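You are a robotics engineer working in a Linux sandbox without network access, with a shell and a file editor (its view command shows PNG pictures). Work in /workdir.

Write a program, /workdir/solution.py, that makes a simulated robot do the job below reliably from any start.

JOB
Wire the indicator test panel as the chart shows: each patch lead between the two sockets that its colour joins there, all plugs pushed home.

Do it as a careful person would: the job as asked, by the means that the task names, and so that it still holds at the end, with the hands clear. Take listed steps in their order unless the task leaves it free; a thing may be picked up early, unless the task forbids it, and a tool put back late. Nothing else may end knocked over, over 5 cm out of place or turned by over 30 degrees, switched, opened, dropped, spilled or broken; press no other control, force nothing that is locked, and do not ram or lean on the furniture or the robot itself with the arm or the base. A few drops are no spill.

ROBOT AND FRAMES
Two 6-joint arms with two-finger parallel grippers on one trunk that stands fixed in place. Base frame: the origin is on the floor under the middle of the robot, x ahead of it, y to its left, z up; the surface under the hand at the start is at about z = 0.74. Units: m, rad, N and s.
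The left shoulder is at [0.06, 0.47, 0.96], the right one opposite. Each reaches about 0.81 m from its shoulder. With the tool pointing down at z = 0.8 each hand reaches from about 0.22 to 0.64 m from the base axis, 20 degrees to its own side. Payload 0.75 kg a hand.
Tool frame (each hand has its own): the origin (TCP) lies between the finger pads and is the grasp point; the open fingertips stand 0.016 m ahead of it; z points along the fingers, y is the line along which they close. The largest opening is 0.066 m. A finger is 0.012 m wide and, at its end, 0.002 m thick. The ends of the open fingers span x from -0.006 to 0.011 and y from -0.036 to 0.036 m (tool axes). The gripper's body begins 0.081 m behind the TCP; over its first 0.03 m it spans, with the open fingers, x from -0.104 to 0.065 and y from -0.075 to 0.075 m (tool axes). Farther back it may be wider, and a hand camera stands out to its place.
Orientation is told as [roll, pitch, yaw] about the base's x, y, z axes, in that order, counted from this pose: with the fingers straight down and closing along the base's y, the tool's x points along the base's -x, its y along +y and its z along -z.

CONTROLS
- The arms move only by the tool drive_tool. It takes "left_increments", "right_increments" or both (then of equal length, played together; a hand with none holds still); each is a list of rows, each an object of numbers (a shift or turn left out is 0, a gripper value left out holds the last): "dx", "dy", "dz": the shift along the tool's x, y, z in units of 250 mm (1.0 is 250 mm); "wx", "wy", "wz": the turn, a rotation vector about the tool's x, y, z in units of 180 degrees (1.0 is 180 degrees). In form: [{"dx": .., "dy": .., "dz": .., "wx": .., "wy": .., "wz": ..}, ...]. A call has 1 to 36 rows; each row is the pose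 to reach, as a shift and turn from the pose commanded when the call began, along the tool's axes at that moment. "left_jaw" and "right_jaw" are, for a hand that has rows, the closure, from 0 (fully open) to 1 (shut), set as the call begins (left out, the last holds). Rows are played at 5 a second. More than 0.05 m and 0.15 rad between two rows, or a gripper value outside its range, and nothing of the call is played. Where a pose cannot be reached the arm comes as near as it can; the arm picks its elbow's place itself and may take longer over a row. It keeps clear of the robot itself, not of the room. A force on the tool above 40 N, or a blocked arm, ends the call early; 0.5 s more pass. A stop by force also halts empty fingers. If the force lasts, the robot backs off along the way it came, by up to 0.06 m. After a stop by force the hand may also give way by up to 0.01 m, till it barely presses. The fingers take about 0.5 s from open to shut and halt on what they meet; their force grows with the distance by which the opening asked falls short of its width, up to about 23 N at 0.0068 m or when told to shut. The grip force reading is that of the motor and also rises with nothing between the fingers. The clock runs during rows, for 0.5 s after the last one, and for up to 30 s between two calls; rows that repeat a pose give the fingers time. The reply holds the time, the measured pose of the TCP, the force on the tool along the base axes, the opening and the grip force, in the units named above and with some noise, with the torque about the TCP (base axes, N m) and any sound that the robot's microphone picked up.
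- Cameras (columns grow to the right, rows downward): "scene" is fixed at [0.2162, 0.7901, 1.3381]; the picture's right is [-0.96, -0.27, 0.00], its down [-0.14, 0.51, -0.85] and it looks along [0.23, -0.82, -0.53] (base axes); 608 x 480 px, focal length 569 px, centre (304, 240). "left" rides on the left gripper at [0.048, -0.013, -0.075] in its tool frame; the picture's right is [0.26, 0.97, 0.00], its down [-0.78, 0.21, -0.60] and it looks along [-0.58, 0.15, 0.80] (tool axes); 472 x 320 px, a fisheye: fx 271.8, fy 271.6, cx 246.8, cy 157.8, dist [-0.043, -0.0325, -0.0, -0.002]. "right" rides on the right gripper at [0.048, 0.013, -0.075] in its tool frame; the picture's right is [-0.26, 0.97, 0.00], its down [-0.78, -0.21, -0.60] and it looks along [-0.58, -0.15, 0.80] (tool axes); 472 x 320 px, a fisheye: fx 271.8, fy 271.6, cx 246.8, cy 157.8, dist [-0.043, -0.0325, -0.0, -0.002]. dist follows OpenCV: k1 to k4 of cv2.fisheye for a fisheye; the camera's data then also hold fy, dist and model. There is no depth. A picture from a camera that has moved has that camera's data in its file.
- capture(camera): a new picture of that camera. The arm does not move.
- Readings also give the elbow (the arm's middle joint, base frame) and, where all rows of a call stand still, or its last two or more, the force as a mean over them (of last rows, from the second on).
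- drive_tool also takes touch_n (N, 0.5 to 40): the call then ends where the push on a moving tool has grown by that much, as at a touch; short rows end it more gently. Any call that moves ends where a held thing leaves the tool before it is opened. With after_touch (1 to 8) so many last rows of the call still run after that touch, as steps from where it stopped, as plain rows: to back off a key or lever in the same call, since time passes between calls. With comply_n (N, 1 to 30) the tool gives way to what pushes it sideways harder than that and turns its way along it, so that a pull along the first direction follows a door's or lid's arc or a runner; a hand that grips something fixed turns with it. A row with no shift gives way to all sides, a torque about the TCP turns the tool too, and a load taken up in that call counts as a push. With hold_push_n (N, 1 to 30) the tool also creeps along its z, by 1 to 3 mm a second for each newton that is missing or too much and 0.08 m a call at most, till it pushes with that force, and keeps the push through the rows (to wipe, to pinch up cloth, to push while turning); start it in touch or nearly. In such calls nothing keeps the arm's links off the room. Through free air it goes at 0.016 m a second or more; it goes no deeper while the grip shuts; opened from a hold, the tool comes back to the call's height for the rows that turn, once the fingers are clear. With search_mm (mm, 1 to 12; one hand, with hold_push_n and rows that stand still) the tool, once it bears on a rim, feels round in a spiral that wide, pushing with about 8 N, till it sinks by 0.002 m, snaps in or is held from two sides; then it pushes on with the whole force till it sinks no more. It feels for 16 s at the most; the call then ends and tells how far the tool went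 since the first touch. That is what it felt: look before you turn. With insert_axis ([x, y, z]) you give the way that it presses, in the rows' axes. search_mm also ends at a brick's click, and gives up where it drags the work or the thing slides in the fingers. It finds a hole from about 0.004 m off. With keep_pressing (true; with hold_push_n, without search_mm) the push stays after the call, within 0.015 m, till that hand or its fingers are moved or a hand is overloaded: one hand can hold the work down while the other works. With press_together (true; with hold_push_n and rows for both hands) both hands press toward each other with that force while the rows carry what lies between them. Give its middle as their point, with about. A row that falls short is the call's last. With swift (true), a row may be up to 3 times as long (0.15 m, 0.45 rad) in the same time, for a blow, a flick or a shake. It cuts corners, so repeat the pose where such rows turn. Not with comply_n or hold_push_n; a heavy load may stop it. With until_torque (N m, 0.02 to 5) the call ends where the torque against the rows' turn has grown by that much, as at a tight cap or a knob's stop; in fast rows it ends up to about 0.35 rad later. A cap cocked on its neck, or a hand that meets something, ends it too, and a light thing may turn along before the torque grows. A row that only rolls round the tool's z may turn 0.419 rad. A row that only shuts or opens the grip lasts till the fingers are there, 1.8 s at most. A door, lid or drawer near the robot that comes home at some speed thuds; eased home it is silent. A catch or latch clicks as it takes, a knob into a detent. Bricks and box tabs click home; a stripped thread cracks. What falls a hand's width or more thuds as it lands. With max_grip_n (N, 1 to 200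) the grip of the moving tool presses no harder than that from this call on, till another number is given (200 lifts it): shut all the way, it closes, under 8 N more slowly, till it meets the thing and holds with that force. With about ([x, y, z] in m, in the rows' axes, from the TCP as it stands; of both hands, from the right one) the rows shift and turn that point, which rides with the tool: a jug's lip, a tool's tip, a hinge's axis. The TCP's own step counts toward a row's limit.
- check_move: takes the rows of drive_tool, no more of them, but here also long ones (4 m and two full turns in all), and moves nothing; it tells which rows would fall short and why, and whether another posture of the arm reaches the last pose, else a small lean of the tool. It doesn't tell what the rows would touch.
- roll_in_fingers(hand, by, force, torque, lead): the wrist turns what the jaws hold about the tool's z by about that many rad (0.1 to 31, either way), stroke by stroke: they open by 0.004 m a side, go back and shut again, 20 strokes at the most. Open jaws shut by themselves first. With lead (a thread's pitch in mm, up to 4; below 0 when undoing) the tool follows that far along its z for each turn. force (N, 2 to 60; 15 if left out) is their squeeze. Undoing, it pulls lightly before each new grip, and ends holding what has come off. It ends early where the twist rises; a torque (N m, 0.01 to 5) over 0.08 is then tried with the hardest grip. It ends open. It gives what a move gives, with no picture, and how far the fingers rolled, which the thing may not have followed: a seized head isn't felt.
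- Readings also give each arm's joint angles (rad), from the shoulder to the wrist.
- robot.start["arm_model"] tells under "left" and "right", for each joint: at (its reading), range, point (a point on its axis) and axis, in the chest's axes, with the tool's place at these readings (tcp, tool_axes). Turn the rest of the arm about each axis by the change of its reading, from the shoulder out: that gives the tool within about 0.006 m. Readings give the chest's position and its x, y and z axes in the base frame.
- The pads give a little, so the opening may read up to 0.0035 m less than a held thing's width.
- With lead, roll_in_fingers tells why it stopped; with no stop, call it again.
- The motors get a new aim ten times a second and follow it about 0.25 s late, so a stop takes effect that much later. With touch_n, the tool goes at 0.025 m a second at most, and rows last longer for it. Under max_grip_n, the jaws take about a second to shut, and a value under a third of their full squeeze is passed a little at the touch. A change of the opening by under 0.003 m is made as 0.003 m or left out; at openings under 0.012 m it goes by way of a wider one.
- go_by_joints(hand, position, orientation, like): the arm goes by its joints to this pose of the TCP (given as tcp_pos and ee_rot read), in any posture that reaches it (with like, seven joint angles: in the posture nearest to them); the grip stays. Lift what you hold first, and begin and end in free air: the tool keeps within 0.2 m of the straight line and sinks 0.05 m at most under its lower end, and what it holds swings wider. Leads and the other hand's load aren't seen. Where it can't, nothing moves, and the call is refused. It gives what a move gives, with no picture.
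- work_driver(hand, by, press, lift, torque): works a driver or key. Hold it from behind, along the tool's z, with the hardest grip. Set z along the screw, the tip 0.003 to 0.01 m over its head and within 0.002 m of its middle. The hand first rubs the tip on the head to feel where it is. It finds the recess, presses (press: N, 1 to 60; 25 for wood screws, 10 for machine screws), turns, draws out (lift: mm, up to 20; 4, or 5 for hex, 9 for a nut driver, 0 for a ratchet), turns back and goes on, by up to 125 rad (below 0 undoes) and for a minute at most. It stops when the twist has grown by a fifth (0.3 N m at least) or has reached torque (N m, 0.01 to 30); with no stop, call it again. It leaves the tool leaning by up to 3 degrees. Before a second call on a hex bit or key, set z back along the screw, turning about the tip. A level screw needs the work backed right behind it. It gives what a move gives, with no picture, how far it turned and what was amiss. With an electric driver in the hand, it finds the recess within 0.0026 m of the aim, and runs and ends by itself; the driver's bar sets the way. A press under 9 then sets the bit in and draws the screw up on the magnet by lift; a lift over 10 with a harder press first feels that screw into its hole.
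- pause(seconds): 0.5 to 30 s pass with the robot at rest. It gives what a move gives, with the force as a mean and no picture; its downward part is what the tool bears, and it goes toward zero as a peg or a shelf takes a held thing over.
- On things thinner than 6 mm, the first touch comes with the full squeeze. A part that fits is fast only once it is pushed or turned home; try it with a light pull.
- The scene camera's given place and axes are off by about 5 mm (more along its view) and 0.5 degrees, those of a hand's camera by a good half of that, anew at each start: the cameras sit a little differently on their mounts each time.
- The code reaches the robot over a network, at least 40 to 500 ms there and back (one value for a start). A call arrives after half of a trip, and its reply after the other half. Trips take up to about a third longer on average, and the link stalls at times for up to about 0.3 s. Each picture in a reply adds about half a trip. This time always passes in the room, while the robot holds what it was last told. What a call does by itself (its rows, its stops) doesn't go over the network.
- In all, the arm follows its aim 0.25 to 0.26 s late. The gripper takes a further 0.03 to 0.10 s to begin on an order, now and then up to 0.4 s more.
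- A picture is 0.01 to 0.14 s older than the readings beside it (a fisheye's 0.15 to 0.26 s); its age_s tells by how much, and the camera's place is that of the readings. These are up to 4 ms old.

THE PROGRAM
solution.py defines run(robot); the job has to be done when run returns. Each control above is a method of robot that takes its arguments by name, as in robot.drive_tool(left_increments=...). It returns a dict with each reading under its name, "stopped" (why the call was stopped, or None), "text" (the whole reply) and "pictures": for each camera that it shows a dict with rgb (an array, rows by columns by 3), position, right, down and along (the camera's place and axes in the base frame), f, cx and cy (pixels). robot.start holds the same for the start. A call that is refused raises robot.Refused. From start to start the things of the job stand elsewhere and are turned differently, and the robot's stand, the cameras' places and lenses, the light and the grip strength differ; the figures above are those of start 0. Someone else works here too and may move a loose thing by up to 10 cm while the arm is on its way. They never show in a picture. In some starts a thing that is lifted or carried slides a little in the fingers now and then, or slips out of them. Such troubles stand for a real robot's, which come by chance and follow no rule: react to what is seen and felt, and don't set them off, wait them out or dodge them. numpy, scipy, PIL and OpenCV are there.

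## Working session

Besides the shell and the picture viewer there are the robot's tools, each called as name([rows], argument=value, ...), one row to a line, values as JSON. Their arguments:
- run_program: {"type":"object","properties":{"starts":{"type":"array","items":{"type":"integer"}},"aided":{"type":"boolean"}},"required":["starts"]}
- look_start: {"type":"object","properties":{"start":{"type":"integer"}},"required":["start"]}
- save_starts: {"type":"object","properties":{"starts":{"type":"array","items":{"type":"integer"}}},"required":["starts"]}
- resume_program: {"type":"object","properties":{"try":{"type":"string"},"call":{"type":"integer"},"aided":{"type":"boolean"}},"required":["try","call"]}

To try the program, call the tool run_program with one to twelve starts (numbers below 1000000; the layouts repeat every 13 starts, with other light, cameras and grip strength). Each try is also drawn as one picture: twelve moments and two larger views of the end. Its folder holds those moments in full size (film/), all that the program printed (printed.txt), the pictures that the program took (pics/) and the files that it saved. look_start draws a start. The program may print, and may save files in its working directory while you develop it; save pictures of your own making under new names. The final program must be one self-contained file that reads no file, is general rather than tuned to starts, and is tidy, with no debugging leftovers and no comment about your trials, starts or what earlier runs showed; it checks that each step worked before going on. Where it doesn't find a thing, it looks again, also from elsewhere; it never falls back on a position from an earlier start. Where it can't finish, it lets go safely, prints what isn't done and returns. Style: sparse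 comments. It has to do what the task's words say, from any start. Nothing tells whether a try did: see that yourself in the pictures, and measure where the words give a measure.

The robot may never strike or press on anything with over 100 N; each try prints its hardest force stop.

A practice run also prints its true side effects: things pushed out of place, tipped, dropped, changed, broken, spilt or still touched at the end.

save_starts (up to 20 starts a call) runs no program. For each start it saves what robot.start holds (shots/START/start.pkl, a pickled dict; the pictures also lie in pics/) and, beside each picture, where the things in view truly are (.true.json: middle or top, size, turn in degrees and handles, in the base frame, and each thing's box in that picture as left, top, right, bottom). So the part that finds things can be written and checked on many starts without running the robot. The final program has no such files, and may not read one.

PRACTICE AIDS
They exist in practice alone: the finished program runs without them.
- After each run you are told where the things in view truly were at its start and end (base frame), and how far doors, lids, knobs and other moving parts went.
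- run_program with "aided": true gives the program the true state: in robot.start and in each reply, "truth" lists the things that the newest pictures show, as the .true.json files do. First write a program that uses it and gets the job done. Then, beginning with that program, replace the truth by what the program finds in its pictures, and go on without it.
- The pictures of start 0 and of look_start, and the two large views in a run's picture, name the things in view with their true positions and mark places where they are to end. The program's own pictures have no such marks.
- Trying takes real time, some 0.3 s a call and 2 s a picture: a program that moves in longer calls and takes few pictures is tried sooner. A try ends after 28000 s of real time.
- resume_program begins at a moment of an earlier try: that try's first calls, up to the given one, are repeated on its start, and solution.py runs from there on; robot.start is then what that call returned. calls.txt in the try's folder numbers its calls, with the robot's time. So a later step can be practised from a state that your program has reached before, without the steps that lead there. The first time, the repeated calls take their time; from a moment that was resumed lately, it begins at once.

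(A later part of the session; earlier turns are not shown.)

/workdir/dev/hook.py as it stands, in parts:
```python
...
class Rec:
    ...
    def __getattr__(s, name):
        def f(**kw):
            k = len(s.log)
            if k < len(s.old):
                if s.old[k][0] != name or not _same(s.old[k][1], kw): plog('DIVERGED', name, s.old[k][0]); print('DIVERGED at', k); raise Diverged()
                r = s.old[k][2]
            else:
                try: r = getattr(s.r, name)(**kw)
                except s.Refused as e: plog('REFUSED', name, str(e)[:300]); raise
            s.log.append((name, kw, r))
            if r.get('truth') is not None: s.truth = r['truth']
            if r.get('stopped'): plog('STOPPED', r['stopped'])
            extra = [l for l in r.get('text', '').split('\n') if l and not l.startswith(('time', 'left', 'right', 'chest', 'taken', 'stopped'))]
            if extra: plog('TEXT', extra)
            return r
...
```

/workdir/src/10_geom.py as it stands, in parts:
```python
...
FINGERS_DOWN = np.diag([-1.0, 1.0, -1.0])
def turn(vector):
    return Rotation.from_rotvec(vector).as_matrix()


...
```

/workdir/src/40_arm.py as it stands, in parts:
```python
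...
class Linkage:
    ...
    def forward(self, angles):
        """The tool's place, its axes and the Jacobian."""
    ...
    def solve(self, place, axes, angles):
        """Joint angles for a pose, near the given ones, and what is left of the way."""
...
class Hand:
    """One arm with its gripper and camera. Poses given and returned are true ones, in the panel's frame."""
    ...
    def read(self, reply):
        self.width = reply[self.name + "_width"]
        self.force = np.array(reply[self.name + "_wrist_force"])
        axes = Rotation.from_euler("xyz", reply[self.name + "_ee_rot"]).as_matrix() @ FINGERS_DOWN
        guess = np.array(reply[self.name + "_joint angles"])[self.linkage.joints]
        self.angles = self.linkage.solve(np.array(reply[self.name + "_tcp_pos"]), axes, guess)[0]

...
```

```bash
cd /workdir; sed -i "s/l.startswith(('time',/l.startswith(('stops so far', 'time',/" dev/hook.py; awk -F'[][]' '$2>=35 && $2<=122' runs/011_start17/dbg.txt | grep -v -E "stops so far|seen|spots|PLAN" | cut -c1-175
```

```text
[35] MOVE left red [-106.   108.1] > 2 [-14.5 106.5] tilt/lean [15. -0. -0.] 0.013 False
[36]   go l [-104.6  107.4   73.5] err [-0.7  0.3  0.7] [-0.4 -0.1  0.1] F [ 4.  -0.9  3.3] w 0.036
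[37]   lying [-103.7  107.1    6.5] -25.7077 1.0 48 TRUE [-100.8   98.8    6. ] -26 90
[38]   go l [-104.5  107.5   46.5] err [-1.2  0.2 -1. ] [ 0.2 -0.  -0.4] F [-6.2  4.3  3.1] w 0.036
[39]   lying [-103.6  107.3    6.6] -25.7926 1.0 51 TRUE [-100.8   98.8    6. ] -26 90
[40]   go l [-104.5  107.7   34.5] err [ 0.1  0.5 -1.1] [ 0.  -0.  -0.3] F [-7.9  3.1  3.3] w 0.036
[41]   lying [-103.7  107.6    6.6] -25.8206 1.0 51 TRUE [-100.8   98.8    6. ] -26 90
[42]   go l [-104.6  108.    18.5] err [ 0.5  0.7 -0.9] [ 0.   0.1 -0. ] F [-7.3  4.8  4.8] w 0.022
[43]   go l [-104.6  108.    17.5] err [ 0.4  1.4 -2.2] [0.3 0.3 0.5] F [-9.3  5.6  3.9] w 0.022
[44]   lying [-103.5  107.7    6.4] -25.9589 0.92 47 TRUE [-100.8   98.8    6. ] -26 90
[44]   before grip [ 2.7 -0.9  8.9]
[45]   grip 0.0115
[46]   go l [-104.4  108.1   58.5] err [0.5 1.  0.6] [ 0.2 -0.1  0.2] F [-1.3  2.  -6.8] w 0.0115
[47]   held tip [-79.   96.2  50.2] mid [-104.3  108.2   49.9] yp [-25.3   0.6] x [ 0.1 -0.2 -0.3] 1.0 30 0.5 TRUE [-100.8   98.8   50. ] -25 90
[48]   go l [-97.8 106.7  71.4] err [ 0.2  0.3 -0.4] [0.1 0.1 0. ] F [-9.2  7.6  1. ] w 0.0115
[49]   held tip [-68.7 105.2  62.6] mid [-96.7 105.4  62.2] yp [-0.3  0.8] x [ 0.1 -0.2 -0.3] 1.0 31 0.6 TRUE [-92.8  96.8  62. ] 0 91
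[50]   go l [-58.6 106.7  49.6] err [ 0.6  0.7 -0.8] [-0.1  0.3  0.1] F [-10.2   5.7   1.7] w 0.0115
[51]   held tip [-29.5 106.2  39.9] mid [-57.5 106.2  39.9] yp [0. 0.] x [ 0.1 -0.2 -0.3] 0.97 29 0.6 TRUE [-53.8  97.8  39. ] 0 89
[52]   go l [-45.6 106.7  49.6] err [-2.1 -1.  -0.5] [-0.3  0.1  0.1] F [-11.8   6.4   2.2] w 0.0115
[53]   held tip [-19.5 105.2  39.8] mid [-47.5 105.1  39.9] yp [ 0.1 -0.2] x [ 0.1 -0.2 -0.3] 1.0 31 0.6 TRUE [-43.8  96.8  39. ] 0 89
[54]   go l [-37.6 106.7  49.6] err [-0.5  0.4  0.6] [-0.1 -0.   0.2] F [-12.2   6.1   2. ] w 0.0115
[55]   held tip [ -9.2 106.3  41. ] mid [-37.2 106.2  41. ] yp [0.2 0.1] x [ 0.1 -0.2 -0.3] 1.0 31 0.7 TRUE [-33.8  97.8  40. ] 0 89
[56]   go l [-32.6 106.7  49.6] err [-0.  -0.3 -0.4] [-0.1 -0.1  0.2] F [-12.1   6.8   2.1] w 0.0115
[57]   held tip [ -4.  105.7  40.1] mid [-32.  105.6  40.1] yp [0.1 0.1] x [ 0.1 -0.2 -0.3] 1.0 31 0.6 TRUE [-27.8  97.8  39. ] 0 89
[58]   go l [-30.6 106.7  49.6] err [ 0.2 -0.4 -0. ] [-0.1 -0.1  0.2] F [-11.3   5.4   2.1] w 0.0115
[59]   held tip [ -1.8 105.9  40.7] mid [-29.8 105.8  40.7] yp [0.1 0.1] x [ 0.1 -0.2 -0.3] 1.0 31 0.7 TRUE [-25.8  97.8  40. ] 0 89
[60]   go l [-27.8 106.7  49.6] err [-0.9 -0.3 -0.1] [0.  0.  0.2] F [-14.2   7.7   2.9] w 0.0115
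[60]   feed 0.0 depth -0.1296 off [-0.3 -0.1] TRUE [-23.8  97.8  39. ] 0 89
[61]   go l [-26.2 106.9  49.7] err [-2.3 -0.6 -0.2] [0.1 0.3 0.2] F [-18.6   9.6   5.5] w 0.0115
[61]   feed 2.5 depth 0.0095 off [-0.4 -0.3] TRUE [-23.8  97.8  39. ] 0 89
[62]   go l [-26.1 107.1  49.8] err [-2.2 -0.8 -0.3] [0.2 0.4 0. ] F [-17.6   7.1   4.9] w 0.0115
[62]   feed 5.0 depth 0.1871 off [-0.4 -0.4] TRUE [-23.8  97.8  39. ] 0 89
[63]   go l [-25.9 107.3  50. ] err [-2.1 -1.1 -0.5] [0.2 0.4 0. ] F [-18.7   7.    5.2] w 0.0115
[63]   feed 7.5 depth 0.4835 off [-0.5 -0.4] TRUE [-23.8  97.8  40. ] 0 89
[64]   go l [-25.6 107.5  50.2] err [-2.  -1.2 -0.4] [0.2 0.4 0. ] F [-19.7   5.7   4.9] w 0.0115
[64]   feed 10.0 depth 0.8773 off [-0.4 -0.1] TRUE [-23.8  97.8  40. ] 0 90
[65]   go l [-27.6 106.3  49.8] err [0.  0.  0.2] [0.2 0.1 0.1] F [-16.1   7.    3.4] w 0.0115
[66]   held tip [  0.5 106.1  41.2] mid [-27.5 105.9  41. ] yp [0.4 0.3] x [ 0.  -0.2 -0.2] 1.0 30 0.7 TRUE [-23.8  97.8  40. ] 1 90
[67]   go l [-58.4 106.7  49.5] err [1.2 0.4 0.1] [ 0.1 -0.3 -0.1] F [11.8 -7.6 -4.2] w 0.0115
[68]   held tip [-29.3 106.8  40.2] mid [-57.3 106.9  40. ] yp [-0.1  0.4] x [ 0.  -0.2 -0.2] 0.97 29 0.8 TRUE [-52.8  98.8  39. ] 0 90
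[69]   go l [-45.3 106.7  49.5] err [-0.8 -0.1 -0.2] [ 0.2  0.1 -0.1] F [-11.1   7.3   1.5] w 0.0115
[70]   held tip [-17.5 105.8  40.1] mid [-45.5 105.9  40.3] yp [-0.2 -0.4] x [ 0.  -0.2 -0.2] 1.0 30 0.7 TRUE [-41.8  97.8  40. ] 0 89
[71]   go l [-37.3 106.7  49.6] err [ 0.2  0.4 -0.6] [ 0.1  0.1 -0.1] F [-11.8   7.    1.7] w 0.0115
[72]   held tip [ -8.7 106.6  39.6] mid [-36.7 106.7  39.8] yp [-0.1 -0.3] x [ 0.  -0.2 -0.2] 0.97 29 0.7 TRUE [-32.8  98.8  39. ] 0 89
[73]   go l [-32.4 106.7  49.6] err [ 0.3 -0.2 -0.3] [0.1 0.2 0.1] F [-10.5   5.7   1. ] w 0.0115
[74]   held tip [ -3.5 105.8  40.4] mid [-31.5 105.9  40.5] yp [-0.1 -0.2] x [ 0.  -0.2 -0.2] 1.0 30 0.7 TRUE [-27.8  97.8  40. ] 0 89
[75]   go l [-30.3 106.7  49.5] err [0.1 0.3 0.1] [-0.2  0.1  0. ] F [-8.8  5.   3.2] w 0.0115
[76]   held tip [ -2.  106.2  40.6] mid [-30.  106.3  40.8] yp [-0.1 -0.3] x [ 0.  -0.2 -0.2] 1.0 30 0.7 TRUE [-25.8  97.8  40. ] 0 89
[77]   go l [-27.8 106.7  49.5] err [-1.2 -0.8 -0.3] [-0.3 -0.   0.1] F [-13.7   7.3   2.8] w 0.0115
[77]   feed 0.0 depth -0.6734 off [-0.9 -0.3] TRUE [-24.8  97.8  39. ] 0 89
[78]   go l [-26.5 107.2  49.7] err [-2.4 -1.2 -0.4] [-0.3  0.2  0. ] F [-15.4   7.5   2.9] w 0.0115
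[78]   feed 2.5 depth -0.6397 off [-0.9 -0.4] TRUE [-24.8  97.8  39. ] 0 89
[79]   go l [-26.5 107.6  49.9] err [-2.1 -1.6 -0.5] [-0.1  0.1  0.2] F [-12.7   5.7   5.1] w 0.0115
[79]   feed 5.0 depth -0.2978 off [-0.7 -0.3] TRUE [-24.8  97.8  39. ] 0 89
[80]   go l [-26.1 107.9  50. ] err [-1.9 -1.8 -0.4] [-0.1  0.1  0.1] F [-14.    4.8   4.7] w 0.0115
[80]   feed 7.5 depth 0.3175 off [-0.6 -0. ] TRUE [-23.8  97.8  40. ] 0 89
[81]   go l [-25.5 108.2  50. ] err [ 0.1 -1.3  0.3] [-0.1 -0.4  0.1] F [-14.5   5.2  -1. ] w 0.0115
[81]   feed 7.5 depth 3.0018 off [0.1 0.9] TRUE [-20.8  97.8  40. ] 0 90
[82]   go l [-22.8 108.1  49.6] err [ 0.8 -1.4  0.8] [-0.2 -0.6  0.1] F [-17.5   8.1  -0.3] w 0.0115
[82]   feed 7.5 depth 6.3895 off [0. 1.] TRUE [-17.8  97.8  40. ] 0 90
[83]   go l [-19.5 108.1  49. ] err [-0.3 -1.3  1.3] [-0.1 -0.6  0.1] F [-18.7   8.4  -0.6] w 0.0115
[83]   feed 7.5 depth 8.6812 off [0.1 1.1] TRUE [-15.8  97.8  40. ] 0 90
[84]   go l [-17.2 108.1  48.5] err [-1.4 -1.4  1.8] [-0.1 -0.3  0.3] F [-22.4   9.7   3. ] w 0.0115
[84]   feed 7.5 depth 9.7992 off [0.  0.8] TRUE [-14.8  97.8  40. ] 0 89
[85]   go l [-16.1 108.   48.1] err [-2.4 -1.4  2.2] [-0.1 -0.3  0.3] F [-23.6   9.3   3. ] w 0.0115
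[85]   feed 10.0 depth 9.9966 off [0.  0.8] TRUE [-13.8  97.8  40. ] 0 89
[86]   go l [-15.9 108.   48. ] err [-1.6 -1.3  2.2] [ 0.  -0.2  0.3] F [-28.5  11.3   4. ] w 0.0115
[86]   feed 12.5 depth 10.9763 off [0.2 0.7] TRUE [-12.8  97.8  40. ] 0 89
[87]   go l [-14.9 107.9  48. ] err [-2.1 -1.1  2.2] [ 0.  -0.1  0.3] F [-31.7  11.3   3.5] w 0.0115
[87]   feed 15.0 depth 11.4391 off [0.2 0.6] TRUE [-12.8  97.8  40. ] 0 89
[88]   go l [-16.9 106.8  50.2] err [-0.  -0.2 -0.2] [-0.1  0.1  0.1] F [-2.3  0.5  5.9] w 0.0115
[89]   held tip [ 11.  105.9  41.6] mid [-17.  105.6  41.4] yp [0.5 0.5] x [-0.1 -0.3 -0.2] 1.0 30 0.9 TRUE [-12.8  97.8  40. ] 1 90
[91]   socket 2 gap 4.2262 [-0.3  0.3] [0.6 0.3] 0.98 50 TRUE [-12.8  97.8  40. ] 1 90
[92]   go l [-52.  106.5  49.8] err [ 0.4 -0.   1.1] [-0.2 -0.2 -0.2] F [11.6 -6.6 -5. ] w 0.0225
[94]   go l [-47.  106.5  49.8] err [-1.1 -0.4  0.2] [-0.  -0.1 -0. ] F [-10.4   7.1   2.5] w 0.0225
[96]   go l [-44.  106.5  49.8] err [-0.8 -0.8  0.2] [-0.1 -0.3  0.2] F [-11.    6.3   1.9] w 0.0225
[99]   go l [-41.9 106.5  49.8] err [-2.6 -0.8 -0.2] [0.1 0.3 0.2] F [-17.7   7.8   6.6] w 0.0057
[99]   press 3.0 miss [8.7 0.8 0.2] Fread 20.4375 TRUE [-12.8  97.8  40. ] 1 91
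[101]   go l [-42.  106.9  49.9] err [-2.6 -1.4  0. ] [0.2 0.5 0.3] F [-14.6   5.6   6.6] w 0.0057
[101]   press 6.0 miss [ 8.8  1.1 -0.1] Fread 16.9729 TRUE [-12.8  97.8  40. ] 1 91
[103]   go l [-42.  107.4  49.8] err [-2.6 -1.9  0. ] [0.2 0.6 0.2] F [-15.    4.2   8.2] w 0.0057
[103]   press 9.0 miss [ 8.9  1.  -0.1] Fread 17.6034 TRUE [-12.8  97.8  40. ] 1 91
[105]   go l [-42.1 107.9  49.8] err [-2.2 -2.4  0. ] [0.2 0.6 0.2] F [-18.    4.7   5.6] w 0.0057
[105]   press 12.0 miss [ 8.6  1.  -0. ] Fread 19.4281 TRUE [-12.8  97.8  40. ] 1 91
[107]   go l [-41.9 108.   49.8] err [-2.4 -2.4 -0.2] [ 0.1  0.8 -0. ] F [-21.2   5.3   5. ] w 0.0057
[107]   press 15.0 miss [8.6 0.9 0.2] Fread 22.4172 TRUE [-12.8  97.8  40. ] 1 91
[109]   go l [-41.8 108.   49.9] err [-2.3 -2.  -0.1] [-0.   0.6  0.3] F [-19.1   1.3   3.5] w 0.0057
[109]   press 18.0 miss [8.4 0.5 0.1] Fread 19.4615 TRUE [-12.8  97.8  40. ] 1 91
[111] TEXT ['heard: snap']
[111]   go l [-41.6 108.   49.9] err [ 3.3 -0.9  1.4] [-0.3 -0.4 -0.3] F [-19.5   6.6  -0.1] w 0.0073
[111]   press 18.0 miss [ 2.6 -0.6 -1.5] Fread 20.5869 TRUE [-8.8 97.8 40. ] 0 89
[113]   go l [-35.9 107.7  49.1] err [-1.8 -1.   1.9] [-0.4 -0.   0.1] F [-33.2  10.7   1.7] w 0.0065
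[113]   press 21.0 miss [ 1.9 -0.1 -1.3] Fread 34.9231 TRUE [-8.8 97.8 40. ] 0 89
[115]   go l [-35.2 107.6  48.5] err [-2.8 -1.4  2.8] [-0.1  0.3  0.2] F [-36.7  11.2   1.9] w 0.0063
[115]   press 24.0 miss [ 2.2  0.3 -1.6] Fread 38.418 TRUE [-8.8 97.8 40. ] 1 89
[116]   go l [-38.  106.2  51.3] err [-0.3  0.3 -0.5] [-0.   0.3 -0.1] F [-6.2  3.3  2.3] w 0.0063
[118]   socket 2 gap 0.009 [-0.1  0.3] [-0.1  0.6] 0.9 46 TRUE [-8.8 97.8 40. ] 0 90
[119]   go l [-70.  107.6 120. ] err [ 2.  -1.1  1. ] [-0.4 -0.3 -0. ] F [11.  -6.8 -3.7] w 0.0222
[120]   go l [-80.  106.5 110. ] err [ 0.5  0.1 -0.4] [-0.1 -0.   0.2] F [-12.2   7.4  -0.8] w 0.066
[121]   socket 2 gap -0.8468 [-0.2  0.1] [-0.1  0.3] 0.98 50 TRUE [-8.8 97.8 40. ] 0 90
```

```bash
cd /workdir; cat > dev/jt.py <<'E'
exec(open('/workdir/dev/lib.py').read())
def joint_log(run):
    log=pickle.load(open(f'runs/{run}/log.pkl','rb'))
    class R: start=log[0][2]
    hs={n:Hand(R,n) for n in ('left','right')}; out={n:[] for n in hs}; exact={n:False for n in hs}
    for i,(name,kw,r) in enumerate(log):
        for n,h in hs.items():
            if name=='go_by_joints' and kw['hand']==n:
                h.command=(np.array(kw['position']),Rotation.from_euler('xyz',kw['orientation']).as_matrix()@FINGERS_DOWN); exact[n]=True
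            elif name=='drive_tool' and n+'_increments' in kw:
                row=kw[n+'_increments'][-1]; p,a=h.command
                h.command=(p+a@np.array([row[k] for k in ('dx','dy','dz')])*.25, a@turn(np.pi*np.array([row[k] for k in ('wx','wy','wz')])))
                if r['stopped']: exact[n]=False
                h.read(r); qc=h.linkage.solve(*h.command,h.angles)[0]; J=h.linkage.forward(h.angles)[2]
                tau=-J.T@np.r_[r[n+'_wrist_force'],r[n+'_ft_torque']]
                rows=kw[n+'_increments']
                if exact[n] and len(rows)>2 and rows[-1]==rows[-3]: out[n].append((i,qc-h.angles,tau,h.angles.copy(),np.array(r[n+'_wrist_force']),J))
    return out
if __name__=='__main__':
    np.set_printoptions(precision=2)
    for run in sys.argv[1:]:
        o=joint_log(run)
        for n in o:
            if len(o[n])<10: continue
            L=np.array([x[1] for x in o[n]]); T=np.array([x[2] for x in o[n]])
            print(run,n,len(L),[ '%d(%.2f,%.2f)'%(np.polyfit(L[:,j],T[:,j],1)[0],np.corrcoef(L[:,j],T[:,j])[0,1],np.std(T[:,j]-np.polyval(np.polyfit(L[:,j],T[:,j],1),L[:,j]))) for j in range(6)])
    o=joint_log(sys.argv[1]); np.set_printoptions(precision=1)
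    for i,l,t,q,f,J in o['left']:
        if 56<=i<=65 or 77<=i<=116: print(i,l*1000,t,(q*1000).round(),f)
E
python3 dev/jt.py 011_start17 011_start14 009_start1
```

```text
011_start17 left 104 ['138(0.91,0.47)', '103(0.47,1.91)', '339(0.86,1.83)', '46(0.77,0.32)', '103(0.49,1.66)', '4(0.39,0.06)']
011_start17 right 23 ['70(0.49,0.66)', '0(-0.01,0.72)', '219(0.51,1.72)', '49(0.78,0.22)', '79(0.37,1.18)', '1(0.22,0.04)']
011_start14 left 55 ['113(0.70,0.42)', '134(0.65,1.42)', '313(0.87,1.06)', '20(0.42,0.22)', '-11(-0.05,0.88)', '0(0.03,0.04)']
011_start14 right 16 ['-31(-0.13,0.48)', '362(0.53,2.64)', '222(0.67,2.47)', '20(0.61,0.15)', '-104(-0.44,1.85)', '3(0.56,0.02)']
009_start1 left 31 ['142(0.97,0.32)', '34(0.31,1.27)', '352(0.90,1.55)', '59(0.93,0.22)', '143(0.72,1.69)', '0(0.05,0.07)']
56 [ -1.7  -5.6 -15.5  -1.9   4.1  -3.9] [-0.  -1.  -4.2 -0.2 -2.3 -0. ] [ 544.  682. 1489. -117.  757.  686.] [-12.1   6.8   2.1]
58 [ -2.2  -6.  -14.   -1.1   2.7  -5.8] [-0.5 -0.7 -3.6 -0.2 -2.1  0. ] [ 541.  687. 1478. -116.  763.  682.] [-11.3   5.4   2.1]
63 [-10.6 -13.3 -16.   -8.1 -14.7  -5.5] [-1.5 -0.4 -5.4 -0.7 -3.5 -0.1] [ 538.  698. 1456. -110.  783.  669.] [-18.7   7.    5.2]
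77 [ -2.4  -5.6 -17.   -2.7   3.1  -3.1] [-0.2 -0.8 -4.5 -0.2 -2.6 -0. ] [ 535.  697. 1457.  -91.  783.  650.] [-13.7   7.3   2.8]
90 [-0.3 -9.8 -9.6  1.4  1.5 -1.8] [-0.3  0.3 -0.9 -0.1 -0.8 -0. ] [ 522.  727. 1397.  -92.  809.  639.] [-3.6  1.3  2.1]
98 [ -2.8  -5.7 -14.6  -4.1   1.    0.2] [-0.5  0.4 -2.3 -0.3 -1.3 -0. ] [ 581.  618. 1631. -256.  609.  836.] [-8.6  3.9  3.3]
105 [-18.7 -18.  -16.6 -12.9 -22.7  -5.7] [-2.4 -0.2 -5.1 -1.1 -2.9 -0.1] [ 581.  625. 1620. -251.  623.  830.] [-18.    4.7   5.6]
```

```bash
cd /workdir; cat > dev/jt2.py <<'E'
src=open('/workdir/dev/jt.py').read().split("if __name__")[0].replace("rows[-1]==rows[-3]","all(abs(rows[-1][k]-rows[-3][k])<1e-6 for k in rows[-1])").replace("np.array(r[n+'_wrist_force']),J)","np.r_[r[n+'_wrist_force'],r[n+'_ft_torque']],J)")
exec(src)
o=joint_log(sys.argv[1])
for i,l,t,q,f,J in o['left']:
    if int(sys.argv[2])<=i<=int(sys.argv[3]):
        az=q[0]; rad=np.array([np.cos(az),-np.sin(az),0]); tan=np.array([np.sin(az),np.cos(az),0])
        print(i,'lag',l*1000,'F rad/tan/z',np.array([f[:3]@rad,f[:3]@tan,f[2]]),'T',np.array([f[3:]@rad,f[3:]@tan,f[5]])*10,'tau',t)
print(J[:3].T@rad*100,J[:3].T@tan*100,J[2]*100)
E
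python3 dev/jt2.py 011_start17 36 120
```

```text
36 lag [ 1.2 -1.9  2.5 -5.2 -3.6 -0.4] F rad/tan/z [3.8 1.5 3.3] T [-0.4  2.8  1.1] tau [ 0.8  1.8  2.1  0.1  0.6 -0.1]
38 lag [ -4.8  -2.4 -13.5   0.4  -2.2   0.8] F rad/tan/z [-7.5  0.1  3.1] T [-0.6  2.5  0.2] tau [ 0.1 -0.1 -2.5 -0.1 -1.5 -0. ]
40 lag [ -3.1  -4.4 -13.   -2.6   0.1   5.6] F rad/tan/z [-8.3 -1.8  3.3] T [ 0.4  2.7 -0.6] tau [-0.9 -0.2 -2.8 -0.1 -1.7  0.1]
42 lag [ -1.4  -5.9 -11.3  -3.5  -1.6   6.3] F rad/tan/z [-8.7 -0.   4.8] T [ 0.6  2.8 -0.1] tau [-0.   0.2 -2.7  0.  -1.7  0. ]
43 lag [-1.7 -3.7 -6.3  2.1 -6.5 -5.9] F rad/tan/z [-10.8  -0.5   3.9] T [-0.3 -2.7  0.4] tau [-0.2 -0.1 -3.3 -0.1 -1.6 -0. ]
45 lag [-0.9 -4.1 -6.6 -3.9 -0.9 -1.4] F rad/tan/z [-2.5 -0.6  5.1] T [0.2 3.3 0. ] tau [-0.3  1.5 -0.1 -0.  -0.5  0. ]
46 lag [  1.  -41.7 -12.5   9.6   1.2  -8.3] F rad/tan/z [-2.2  0.9 -6.8] T [-0.2 -3.1  0.3] tau [ 0.5 -3.2 -2.4  0.1 -0.5 -0. ]
50 lag [ 0.8 -9.6 -6.6 -3.2 -3.4  6.4] F rad/tan/z [-11.7  -0.7   1.7] T [-0.1 -2.2 -0.4] tau [-0.2 -0.9 -3.7 -0.2 -2.   0. ]
52 lag [ -2.   -5.5 -15.9  -4.2   4.   -0.1] F rad/tan/z [-13.4  -0.9   2.2] T [ 0.1 -2.6 -0.6] tau [-0.3 -0.9 -4.1 -0.2 -2.2  0. ]
54 lag [ -1.1  -3.5 -16.6  -2.1   2.3  -2.7] F rad/tan/z [-13.6  -1.2   2. ] T [-0.6 -2.8  0.3] tau [-0.4 -0.9 -4.1 -0.3 -2.3 -0.1]
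56 lag [ -1.7  -5.6 -15.5  -1.9   4.1  -3.9] F rad/tan/z [-13.9  -0.4   2.1] T [-0.  -2.7  0. ] tau [-0.  -1.  -4.2 -0.2 -2.3 -0. ]
58 lag [ -2.2  -6.  -14.   -1.1   2.7  -5.8] F rad/tan/z [-12.5  -1.2   2.1] T [ 0.2 -2.7 -0.2] tau [-0.5 -0.7 -3.6 -0.2 -2.1  0. ]
60 lag [ -3.8  -4.6 -16.9  -0.1   2.5  -8.6] F rad/tan/z [-16.1  -0.7   2.9] T [ 0.2 -2.9 -0.1] tau [-0.1 -0.9 -4.7 -0.2 -2.7 -0. ]
61 lag [ -5.4  -4.2 -17.2  -2.1  -2.8  -8.2] F rad/tan/z [-20.9  -1.3   5.5] T [ 0.5 -2.5  0.5] tau [-0.3 -0.4 -5.7 -0.3 -3.6 -0.1]
62 lag [ -7.9  -9.2 -15.5  -5.4 -10.7  -5.1] F rad/tan/z [-18.8  -2.9   4.9] T [-0.2 -0.7  0.5] tau [-1.2 -0.5 -5.3 -0.5 -3.4 -0.1]
63 lag [-10.6 -13.3 -16.   -8.1 -14.7  -5.5] F rad/tan/z [-19.6  -3.6   5.2] T [-1.  -1.1  1.1] tau [-1.5 -0.4 -5.4 -0.7 -3.5 -0.1]
64 lag [-13.1 -16.6 -17.  -10.9 -19.1  -5.6] F rad/tan/z [-19.8  -5.2   4.9] T [-0.5  0.9  1.5] tau [-2.3 -0.8 -5.8 -1.  -3.7 -0.1]
65 lag [ -3.1  -7.1 -11.2   1.9  -3.   -6.1] F rad/tan/z [-17.4  -2.2   3.4] T [-0.3 -2.5 -0.2] tau [-0.9 -0.9 -5.  -0.4 -3.  -0. ]
67 lag [  2.6 -43.5  -1.5  -0.2   1.4  -0.8] F rad/tan/z [14.  -0.1 -4.2] T [-0.3  2.9 -0.1] tau [-0.3 -0.   3.8  0.1  2.3  0. ]
69 lag [ -2.9  -5.9 -14.3   1.    0.2  -2.5] F rad/tan/z [-13.3   0.4   1.5] T [ 0.4 -2.7 -0.5] tau [ 0.3 -1.2 -4.2  0.  -2.3  0. ]
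71 lag [ -1.6  -8.2 -11.7  -0.4  -0.8   0.8] F rad/tan/z [-13.7  -0.1   1.7] T [-0.1 -2.7 -0.5] tau [ 0.1 -1.2 -4.3 -0.1 -2.3  0. ]
73 lag [ -2.1 -10.4  -7.2   0.1  -5.   -2. ] F rad/tan/z [-11.9  -0.5   1. ] T [ 0.5 -2.6 -0.4] tau [-0.1 -1.2 -3.8 -0.1 -2.   0. ]
75 lag [ -0.3  -8.1 -10.7  -3.8  -3.    1.5] F rad/tan/z [-10.1  -0.2   3.2] T [ 0.6  1.7 -0.3] tau [ 0.  -0.2 -2.9  0.  -2.   0.1]
77 lag [ -2.4  -5.6 -17.   -2.7   3.1  -3.1] F rad/tan/z [-15.5  -0.7   2.8] T [ 0.2 -3.   0.1] tau [-0.2 -0.8 -4.5 -0.2 -2.6 -0. ]
78 lag [ -3.5  -5.  -18.   -6.    0.3  -1.1] F rad/tan/z [-17.1  -1.4   2.9] T [ 0.3 -2.4  0.3] tau [-0.5 -1.1 -5.1 -0.3 -3.  -0. ]
79 lag [ -7.1  -9.7 -17.2  -4.9  -5.1  -7. ] F rad/tan/z [-13.8  -1.6   5.1] T [-0.5  1.4  0.8] tau [-0.6  0.2 -3.6 -0.3 -2.6 -0.1]
80 lag [-10.  -13.4 -17.6  -5.9  -9.5  -7.8] F rad/tan/z [-14.5  -3.    4.7] T [-0.5  1.1  1.2] tau [-1.3 -0.1 -3.9 -0.6 -2.7 -0.1]
81 lag [-10.9 -15.5 -20.2  -2.8  -5.7  -9. ] F rad/tan/z [-15.1  -2.9  -1. ] T [-1.3  3.8  0.6] tau [-1.3 -3.4 -6.1 -0.7 -3.3 -0.1]
82 lag [-10.4 -14.7 -20.3  -2.1  -2.9 -11. ] F rad/tan/z [-19.2  -1.8  -0.3] T [-1.5 -0.5  1. ] tau [-0.6 -3.3 -6.9 -0.6 -3.7 -0.1]
83 lag [-12.1 -11.5 -24.5   0.5  -3.5 -13.7] F rad/tan/z [-20.4  -2.1  -0.6] T [-0.3 -1.5  0.1] tau [-0.9 -3.6 -7.3 -0.5 -3.8 -0. ]
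84 lag [-12.6 -10.2 -24.6  -3.1  -9.1 -14. ] F rad/tan/z [-24.2  -2.8   3. ] T [-0.1 -2.5  0.4] tau [-1.2 -2.2 -7.4 -0.6 -4.3 -0.1]
85 lag [-13.5  -7.1 -29.1  -2.7  -7.9 -15.3] F rad/tan/z [-25.1  -3.8   3. ] T [-0.1 -1.7  0.7] tau [-1.6 -2.4 -7.8 -0.7 -4.6 -0.1]
86 lag [-15.1 -13.5 -24.2  -5.4 -17.8 -14.5] F rad/tan/z [-30.3  -4.5   4. ] T [ 0.  -1.8  1. ] tau [-1.9 -2.7 -9.3 -0.9 -5.5 -0.1]
87 lag [-17.2 -16.  -26.9  -9.7 -22.9 -13.5] F rad/tan/z [-33.1  -6.    3.5] T [-0.1 -2.2  0.4] tau [ -2.8  -3.4 -10.4  -1.1  -6.   -0.1]
88 lag [-0.4 -9.4 -9.  -3.  -4.5 -1.2] F rad/tan/z [-2.2 -0.7  5.9] T [1.1 3.1 1. ] tau [-0.3  2.5  0.7 -0.  -0.5 -0.1]
90 lag [-0.3 -9.8 -9.6  1.4  1.5 -1.8] F rad/tan/z [-3.8 -0.7  2.1] T [-0.3  1.8  0.2] tau [-0.3  0.3 -0.9 -0.1 -0.8 -0. ]
92 lag [  4.2 -42.4  -2.3  -2.4   2.7   4.4] F rad/tan/z [13.3  0.9 -5. ] T [-0.4  2.9  0.9] tau [ 0.2 -0.6  3.3  0.2  1.9 -0.1]
94 lag [ -2.6  -4.8 -18.1   2.    6.4  -2.9] F rad/tan/z [-12.6   0.2   2.5] T [-0.8 -2.4 -0.3] tau [ 0.4 -0.6 -3.8 -0.2 -2.  -0. ]
96 lag [ -5.5  -3.5 -20.9   8.3   8.9 -13.7] F rad/tan/z [-12.7  -0.8   1.9] T [-0.2 -2.6 -0.5] tau [-0.1 -0.9 -4.  -0.3 -2.   0. ]
98 lag [ -2.8  -5.7 -14.6  -4.1   1.    0.2] F rad/tan/z [-9.3 -1.5  3.3] T [-1.3 -2.5 -0.4] tau [-0.5  0.4 -2.3 -0.3 -1.3 -0. ]
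99 lag [ -8.8  -2.7 -20.9   4.    0.  -12.9] F rad/tan/z [-19.1  -3.2   6.6] T [-0.3 -2.  -0.4] tau [-1.1  0.4 -5.1 -0.6 -2.9  0. ]
101 lag [-12.6  -8.7 -16.6  -2.8 -12.6 -10.3] F rad/tan/z [-15.3  -3.4   6.6] T [-1.1  2.3  1.3] tau [-1.1  0.6 -4.1 -0.7 -2.6 -0.1]
103 lag [-15.4 -12.8 -17.5  -9.5 -17.1  -5.8] F rad/tan/z [-14.8  -4.7   8.2] T [0.3 3.  0.4] tau [-2.   1.4 -3.5 -0.6 -2.5  0. ]
105 lag [-18.7 -18.  -16.6 -12.9 -22.7  -5.7] F rad/tan/z [-17.6  -5.9   5.6] T [-2.1  1.2  1. ] tau [-2.4 -0.2 -5.1 -1.1 -2.9 -0.1]
107 lag [-19.9 -21.1 -19.8 -23.2 -25.    4.2] F rad/tan/z [-20.6  -7.2   5. ] T [-0.7  0.5 -0.2] tau [-3.1 -0.9 -6.4 -1.1 -3.4  0. ]
109 lag [-22.5 -23.6 -24.9 -22.4 -25.3  -6.5] F rad/tan/z [-16.7  -9.4   3.5] T [-2.2  6.1  2.2] tau [-4.1 -1.6 -5.9 -1.6 -3.2 -0.2]
111 lag [-17.6 -26.9 -26.2 -16.8  -9.6   3. ] F rad/tan/z [-20.   -5.   -0.1] T [-1.  -1.8 -1.1] tau [-2.1 -3.2 -7.3 -0.9 -3.3  0. ]
113 lag [-23.  -17.8 -40.1 -19.2 -13.1  -8. ] F rad/tan/z [-33.7  -8.9   1.7] T [-2.9 -1.5  0.4] tau [ -3.6  -4.6 -12.   -1.8  -5.7  -0.1]
115 lag [-27.8 -21.1 -37.6 -25.8 -30.1  -5.6] F rad/tan/z [-36.9 -10.4   1.9] T [-1.5 -1.1 -0.2] tau [ -4.4  -5.  -13.1  -1.9  -6.3  -0. ]
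116 lag [ -2.6  -5.6 -17.   -3.3   3.2   4.1] F rad/tan/z [-7.  -0.6  2.3] T [ 0.5  1.  -0.3] tau [-0.1 -0.1 -2.  -0.1 -1.3  0.1]
117 lag [ -1.9  -5.1 -18.    2.3   2.3  -4.7] F rad/tan/z [-11.2  -0.5   2.1] T [-1.  -2.2 -0.3] tau [ 0.  -0.6 -3.3 -0.3 -1.8 -0. ]
120 lag [ -3.   -5.  -19.    3.    9.3  -6.6] F rad/tan/z [-14.3   0.   -0.8] T [ 0.2 -2.5  0. ] tau [-0.1 -1.7 -4.6  0.1 -2.6  0. ]
[-12.1  -4.3 -29.2  -2.9 -19.6   0. ] [-42.4   0.9   6.2 -18.8   3.3   0. ] [ -0.  -43.9 -27.    2.8   1.4  -0. ]
```

```bash
cd /workdir; grep -v "stops so far" runs/011_start17/dbg.txt | awk -F'[][]' '$2>=122 && $2<=667' | grep -E "MOVE|press|TEXT|socket|MISHAP|feed|look|slid|grip " | cut -c1-150 | grep -v "before grip"
```

```text
[136] MOVE left black [-131.7  186.4] > None [-115.   80.] tilt/lean [15. -0. -0.] 0.013 False
[146]   grip 0.0115
[170] MOVE right green [-118.4  -63.4] > 7 [ -14.5 -251.5] tilt/lean [20. 16.  0.] 0.013 False
[180]   grip 0.0112
[195]   feed 0.0 depth -0.3529 off [-0.1 -0.4] TRUE [ -24.8 -260.2   39. ] 0 89
[196]   feed 2.5 depth 0.3429 off [-0.2 -0.6] TRUE [ -24.8 -260.2   39. ] 0 89
[197]   feed 2.5 depth 2.8263 off [0.2 0.6] TRUE [ -21.8 -260.2   40. ] 0 90
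[198]   feed 2.5 depth 4.1025 off [0.1 0.6] TRUE [ -20.8 -259.2   40. ] 0 89
[199]   feed 5.0 depth 4.5735 off [0.  0.6] TRUE [ -19.8 -259.2   40. ] 0 89
[200]   feed 7.5 depth 5.0747 off [0.1 0.5] TRUE [ -19.8 -259.2   40. ] 0 89
[201]   feed 7.5 depth 6.2191 off [0.3 0.9] TRUE [ -17.8 -260.2   40. ] 0 90
[202]   feed 7.5 depth 7.8462 off [0.3 0.8] TRUE [ -16.8 -259.2   40. ] 0 90
[203]   feed 7.5 depth 9.1544 off [0.  0.6] TRUE [ -15.8 -259.2   40. ] 0 90
[204]   feed 10.0 depth 9.7216 off [0.  0.5] TRUE [ -14.8 -259.2   40. ] 0 90
[205]   feed 12.5 depth 10.0777 off [0.1 0.5] TRUE [ -14.8 -259.2   40. ] 0 90
[206]   feed 15.0 depth 10.5887 off [0.4 0.5] TRUE [ -13.8 -259.2   40. ] 0 90
[210]   socket 7 gap 4.8341 [0.4 0.3] [-0.5  0.7] 1.0 51 TRUE [ -13.8 -259.2   40. ] -1 90
[218]   press 3.0 miss [ 8.1 -1.2  0.9] Fread 18.0624 TRUE [ -13.8 -259.2   40. ] -1 91
[219]   look r False corr [ 0.  -0.   0.1] [-0.  0. -0.] sd [0.8 0.7 0.7] None
[220]   press 6.0 miss [ 7.3 -0.6  0.5] Fread 13.5683 TRUE [ -13.8 -259.2   40. ] 0 90
[221]   look r False corr [ 0. -0.  0.] [-0.  0. -0.] sd [1.  0.9 0.9] None
[222]   press 9.0 miss [ 6.8 -0.5  0.1] Fread 17.2896 TRUE [ -13.8 -259.2   40. ] 0 90
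[223]   look r False corr [ 0. -0.  0.] [-0.  0. -0.] sd [1.1 1.  1. ] None
[224]   press 12.0 miss [ 6.4 -0.6 -0.4] Fread 20.3108 TRUE [ -13.8 -259.2   40. ] -1 90
[225]   look r False corr [ 0. -0.  0.] [-0.  0. -0.] sd [1.2 1.2 1.1] None
[226]   press 15.0 miss [ 6.3 -0.9 -0.6] Fread 28.1393 TRUE [ -13.8 -259.2   40. ] -1 90
[227]   look r False corr [ 0. -0.  0.] [-0.  0. -0.] sd [1.3 1.3 1.3] None
[228]   press 18.0 miss [ 6.1 -1.  -0.6] Fread 16.905 TRUE [ -13.8 -259.2   40. ] -1 90
[229]   look r False corr [ 0. -0.  0.] [-0.  0. -0.] sd [1.4 1.4 1.3] None
[230]   press 21.0 miss [ 5.7 -1.4 -0.5] Fread 25.3229 TRUE [ -13.8 -259.2   40. ] -1 90
[231]   look r False corr [ 0. -0.  0.] [-0.  0. -0.] sd [1.5 1.4 1.4] None
[232]   press 24.0 miss [ 5.5 -1.4 -0.5] Fread 29.158 TRUE [ -13.8 -259.2   40. ] -1 90
[233]   look r False corr [ 0. -0.  0.] [-0.  0. -0.] sd [1.5 1.5 1.5] None
[234]   press 27.0 miss [ 5.1 -1.5 -0.4] Fread 32.6452 TRUE [ -12.8 -259.2   40. ] -2 90
[235]   look r False corr [ 0. -0.  0.] [-0.  0. -0.] sd [1.6 1.6 1.6] None
[236]   press 30.0 miss [ 5.1 -1.3 -0.2] Fread 30.0716 TRUE [ -12.8 -259.2   40. ] -2 90
[237]   look r False corr [ 0. -0.  0.] [-0.  0. -0.] sd [1.6 1.6 1.6] None
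[238]   press 33.0 miss [ 4.7 -1.4  0. ] Fread 27.0941 TRUE [ -12.8 -259.2   40. ] -2 90
[241]   socket 7 gap 3.9852 [0.3 0.2] [-1.   0.8] 0.96 49 TRUE [ -12.8 -259.2   40. ] -1 91
[244]   socket 7 gap 3.7221 [0.2 0. ] [-0.6  0.3] 1.0 51 TRUE [ -12.8 -259.2   40. ] -1 91
[259] MOVE left yellow [-106.7 -136.5] > 4 [-14.5 -38.5] tilt/lean [25. -0. -0.] 0.013 False
[269]   grip 0.0115
[284]   feed 2.5 depth -0.0771 off [-0.6 -0. ] TRUE [-23.8 -47.2  40. ] 0 88
[285]   feed 5.0 depth 0.0818 off [-0.6 -0. ] TRUE [-23.8 -47.2  40. ] 0 88
[286]   feed 7.5 depth 0.1486 off [-0.6 -0.1] TRUE [-23.8 -48.2  41. ] 0 88
[287]   feed 10.0 depth 0.2465 off [-0.7 -0.2] TRUE [-23.8 -48.2  40. ] 1 88
[300]   feed 0.0 depth 0.2584 off [-0.  0.] TRUE [-23.8 -46.2  40. ] 0 89
[301]   feed 2.5 depth 0.5591 off [-0.2  0. ] TRUE [-23.8 -47.2  40. ] 0 89
[302]   feed 5.0 depth 0.5979 off [-0.2  0. ] TRUE [-23.8 -47.2  41. ] 0 88
[303]   feed 7.5 depth 0.771 off [ 0. -0.] TRUE [-23.8 -47.2  41. ] 1 88
[304]   feed 7.5 depth 4.6965 off [0.2 0.6] TRUE [-18.8 -47.2  41. ] 0 88
[305]   feed 7.5 depth 8.3956 off [0.4 0.5] TRUE [-15.8 -46.2  41. ] 0 89
[306]   feed 10.0 depth 9.1677 off [0.4 0.4] TRUE [-14.8 -47.2  41. ] 0 88
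[307]   feed 12.5 depth 10.0773 off [0.3 0.2] TRUE [-13.8 -47.2  41. ] 0 88
[308]   feed 12.5 depth 13.1644 off [-0.1  0.1] TRUE [-10.8 -47.2  40. ] 0 90
[312]   socket 4 gap 2.4073 [-0.   0.2] [0.3 0. ] 0.9 46 TRUE [-10.8 -47.2  40. ] 0 90
[320]   press 3.0 miss [ 6.3 -0.8  1.2] Fread 21.2648 TRUE [-10.8 -46.2  40. ] 0 90
[322]   press 6.0 miss [ 6.3 -0.6  1.1] Fread 20.8895 TRUE [-10.8 -47.2  40. ] 0 90
[324]   press 9.0 miss [ 6.4 -0.1  1. ] Fread 27.1857 TRUE [-10.8 -47.2  40. ] 1 89
[326]   press 12.0 miss [ 6.2 -0.   1. ] Fread 28.341 TRUE [-10.8 -47.2  40. ] 1 89
[328]   press 15.0 miss [6.2 0.1 0.9] Fread 14.9459 TRUE [-10.8 -47.2  40. ] 1 89
[330]   press 18.0 miss [6.3 0.3 1. ] Fread 28.0703 TRUE [-10.8 -47.2  40. ] 1 89
[332]   press 21.0 miss [6.  0.4 0.9] Fread 28.2195 TRUE [-10.8 -47.2  40. ] 1 89
[334]   press 24.0 miss [6.  0.7 0.9] Fread 25.5065 TRUE [-10.8 -47.2  40. ] 1 90
[336]   press 27.0 miss [6.1 0.8 0.9] Fread 26.0724 TRUE [-10.8 -47.2  40. ] 1 90
[338]   press 30.0 miss [5.7 0.8 1.1] Fread 20.3477 TRUE [-10.8 -47.2  40. ] 1 90
[340] TEXT ['heard: snap']
[340]   press 30.0 miss [1.7 0.4 1. ] Fread 24.3016 TRUE [ -8.8 -47.2  40. ] 1 89
[342] MISHAP the left arm stopped: stopped in row 3 (left hand): the force on the tool passed its limit at 40 N (the readings are from after the stop)
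[346]   socket 4 gap -1.6902 [-0.1  0.1] [0.4 0.3] 0.88 45 TRUE [ -8.8 -47.2  40. ] 1 90
[361] MOVE left black [-102.5  232.4] > None [-205.  -60.] tilt/lean [15. -0. -0.] 0.013 False
[371]   grip 0.0115
[395] MOVE left green [-77.9  16. ] > 5 [ -14.5 -106.5] tilt/lean [ 20.  -0. -20.] 0.013 False
[405]   grip 0.0115
[409]   look l True corr [-1.4  2.5 -0.1] [-0.1  0.1 -0.2] sd [0.8 0.5 0.5] (69, 0.84, 1.0)
[420]   feed 0.0 depth 0.3232 off [-0.2 -0.1] TRUE [ -25.8 -115.2   43. ] 3 83
[421]   feed 0.0 depth 2.809 off [0.4 0.2] TRUE [ -23.8 -115.2   44. ] 3 83
[422]   feed 2.5 depth 2.843 off [-0.1 -0.7] TRUE [ -23.8 -115.2   43. ] 4 83
[423]   feed 5.0 depth 2.9429 off [-0.2 -0.8] TRUE [ -23.8 -115.2   43. ] 4 83
[424]   feed 7.5 depth 2.9316 off [-0.2 -0.7] TRUE [ -23.8 -115.2   43. ] 4 83
[425]   feed 10.0 depth 2.9281 off [-0.1 -0.7] TRUE [ -23.8 -115.2   43. ] 4 83
[438]   feed 0.0 depth 0.9482 off [-0.5 -0.1] TRUE [ -25.8 -115.2   43. ] 3 83
[439]   feed 0.0 depth 2.0923 off [-0.3 -0.1] TRUE [ -23.8 -115.2   43. ] 3 83
[440]   feed 2.5 depth 2.1514 off [-0.3 -0.2] TRUE [ -23.8 -115.2   43. ] 3 83
[441]   feed 5.0 depth 2.3744 off [-0.2 -0.3] TRUE [ -23.8 -115.2   43. ] 3 83
[442]   feed 7.5 depth 2.3481 off [-0.3 -0.3] TRUE [ -23.8 -115.2   43. ] 3 83
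[443]   feed 10.0 depth 2.4345 off [-0.4 -0.4] TRUE [ -23.8 -115.2   43. ] 3 83
[456]   feed 0.0 depth -0.5972 off [-0.9  0.1] TRUE [ -26.8 -116.2   41. ] 3 84
[457]   feed 0.0 depth 1.801 off [-0.5  0.8] TRUE [ -24.8 -115.2   41. ] 3 84
[458]   feed 2.5 depth 1.9668 off [-1.7 -0.5] TRUE [ -24.8 -116.2   40. ] 3 84
[459]   feed 5.0 depth 1.9949 off [-1.5 -0.1] TRUE [ -24.8 -116.2   41. ] 3 83
[460]   feed 7.5 depth 2.0012 off [-1.5 -0.2] TRUE [ -24.8 -116.2   41. ] 3 83
[461]   feed 10.0 depth 2.083 off [-1.6 -0.2] TRUE [ -24.8 -116.2   41. ] 3 83
[474]   feed 0.0 depth 0.8476 off [-0.5  0.3] TRUE [ -25.8 -116.2   45. ] 3 83
[475]   feed 2.5 depth 1.5522 off [-1.2 -0.5] TRUE [ -24.8 -116.2   44. ] 3 83
[476]   feed 5.0 depth 1.6622 off [-1.4 -0.2] TRUE [ -24.8 -116.2   45. ] 3 83
[477]   feed 7.5 depth 1.7013 off [-2.  -0.7] TRUE [ -24.8 -117.2   44. ] 3 83
[478]   feed 10.0 depth 1.5698 off [-2.  -0.7] TRUE [ -24.8 -117.2   44. ] 3 83
[480] MISHAP the green plug didn't go into FLASHER LOAD
[497] MOVE left red [-106.1   39.6] > 0 [-14.5 251.5] tilt/lean [15. -0. -0.] 0.013 False
[507]   grip 0.0115
[522]   feed 0.0 depth 0.1305 off [0.3 0.3] TRUE [-23.8 243.8  40. ] 0 90
[523]   feed 2.5 depth 0.2461 off [ 0.3 -0.2] TRUE [-23.8 242.8  40. ] 0 90
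[524]   feed 5.0 depth 0.5446 off [ 0.1 -1.2] TRUE [-23.8 242.8  39. ] 1 91
[525]   feed 5.0 depth 3.6752 off [-0.   0.1] TRUE [-19.8 242.8  40. ] 0 90
[526]   feed 5.0 depth 5.9173 off [-0.1  0.3] TRUE [-17.8 242.8  40. ] 0 91
[527]   feed 5.0 depth 8.3896 off [0.  0.1] TRUE [-15.8 242.8  40. ] 0 91
[528]   feed 7.5 depth 9.3312 off [-0.1 -0.2] TRUE [-14.8 242.8  40. ] 0 90
[529]   feed 10.0 depth 9.8083 off [-0.2 -0.1] TRUE [-13.8 242.8  40. ] 0 90
[530]   feed 12.5 depth 10.278 off [0.  0.2] TRUE [-13.8 242.8  40. ] 1 90
[531]   feed 15.0 depth 11.0685 off [-0.1 -0.1] TRUE [-12.8 242.8  40. ] 1 90
[535]   socket 0 gap 4.2988 [-0.5  0.3] [0.6 0.4] 1.0 51 TRUE [-12.8 242.8  40. ] 1 90
[543]   press 3.0 miss [8.3 0.2 0.3] Fread 15.1598 TRUE [-12.8 242.8  40. ] 1 90
[545]   press 6.0 miss [ 7.4  0.6 -0.1] Fread 16.3407 TRUE [-12.8 242.8  40. ] 1 90
[547]   press 6.0 miss [ 6.3  0.7 -0.3] Fread 18.514 TRUE [-12.8 242.8  40. ] 1 90
[549]   press 9.0 miss [ 6.1  0.7 -0.2] Fread 20.7856 TRUE [-12.8 242.8  40. ] 1 90
[551]   press 12.0 miss [ 6.   0.7 -0.1] Fread 23.3703 TRUE [-12.8 242.8  40. ] 1 90
[553]   press 15.0 miss [ 5.8  0.8 -0. ] Fread 22.4029 TRUE [-12.8 242.8  40. ] 1 90
[555]   press 18.0 miss [ 5.7  0.6 -0.3] Fread 29.3929 TRUE [-12.8 242.8  40. ] 1 90
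[557]   press 21.0 miss [ 5.7  0.7 -0.1] Fread 34.4983 TRUE [-12.8 242.8  40. ] 1 90
[559]   press 21.0 miss [ 3.2  0.4 -1. ] Fread 30.7992 TRUE [ -9.8 242.8  40. ] 0 89
[561]   press 24.0 miss [ 2.2  0.6 -0.2] Fread 38.1552 TRUE [ -8.8 242.8  40. ] 1 89
[564]   socket 0 gap 0.1934 [-0.3  0.3] [0.7 0.7] 0.94 48 TRUE [ -8.8 242.8  40. ] 1 90
[567]   socket 0 gap -0.5649 [-0.2  0.1] [0.7 0.3] 1.0 51 TRUE [ -8.8 242.8  40. ] 1 90
[582] MOVE left black [-86.9 158.3] > 3 [-14.5  38.5] tilt/lean [15. -0. -0.] 0.013 False
[592]   grip 0.0115
[607]   feed 0.0 depth -0.6402 off [ 0.4 -0.3] TRUE [-24.8  30.8  40. ] 0 89
[608]   feed 2.5 depth -0.4219 off [ 0.4 -0.4] TRUE [-23.8  30.8  40. ] 0 88
[609]   feed 5.0 depth -0.3313 off [ 0.2 -0.3] TRUE [-23.8  30.8  40. ] 0 88
[610]   feed 7.5 depth 0.2681 off [0.1 0.1] TRUE [-23.8  29.8  40. ] 0 89
[611]   feed 7.5 depth 3.9874 off [0.2 1.1] TRUE [-19.8  29.8  41. ] 0 89
[612]   feed 7.5 depth 7.9548 off [-0.  1.] TRUE [-15.8  29.8  41. ] 0 89
[613]   feed 7.5 depth 9.5556 off [0.2 0.9] TRUE [-14.8  29.8  41. ] 0 89
[614]   feed 10.0 depth 10.1394 off [0.  0.5] TRUE [-13.8  29.8  40. ] 1 89
[615]   feed 12.5 depth 10.8017 off [-0.3  0.2] TRUE [-13.8  29.8  40. ] 1 89
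[616]   feed 15.0 depth 11.1957 off [-0.3  0.2] TRUE [-12.8  29.8  40. ] 1 89
[618]   slid? 0.63 0.6943 0.81 [ 0.7 -0.5  2.7] [-1.4 15.1]
[620]   socket 3 gap 4.4016 [-0.2  0.1] [ 0.6 -0.2] 0.75 38 TRUE [-12.8  29.8  40. ] 1 89
[628]   press 3.0 miss [7.3 0.1 2. ] Fread 16.9546 TRUE [-12.8  29.8  40. ] 0 91
[630]   press 6.0 miss [6.3 0.4 1.9] Fread 7.8924 TRUE [-12.8  29.8  40. ] 1 91
[632]   press 9.0 miss [5.8 0.6 1.4] Fread 18.8138 TRUE [-12.8  29.8  40. ] 1 90
[634]   press 12.0 miss [5.5 0.7 1.3] Fread 18.3044 TRUE [-12.8  29.8  40. ] 1 90
[636]   press 15.0 miss [5.5 0.6 1.3] Fread 23.6789 TRUE [-12.8  29.8  40. ] 1 90
[638]   press 18.0 miss [5.4 0.7 1.2] Fread 14.2681 TRUE [-12.8  29.8  40. ] 1 90
[640]   press 21.0 miss [5.4 0.8 1.2] Fread 23.8757 TRUE [-12.8  29.8  40. ] 1 90
[642]   press 24.0 miss [5.  1.2 1.2] Fread 18.1497 TRUE [-12.8  29.8  40. ] 1 90
[644]   press 27.0 miss [4.2 1.2 1.1] Fread 18.1293 TRUE [-11.8  29.8  40. ] 2 90
[646]   press 30.0 miss [3.4 0.5 0.9] Fread 36.5268 TRUE [-10.8  29.8  40. ] 1 89
[649]   socket 3 gap 2.4942 [-0.3 -0.1] [0.5 0. ] 0.61 31 TRUE [-10.8  29.8  40. ] 1 90
[652]   socket 3 gap 2.2872 [-0.2 -0. ] [0.5 0. ] 0.73 37 TRUE [-10.8  29.8  40. ] 1 90
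[667] MOVE left black [-206.9  -36.8] > None [-145. -105.] tilt/lean [20. -0. -0.] 0.013 False
```

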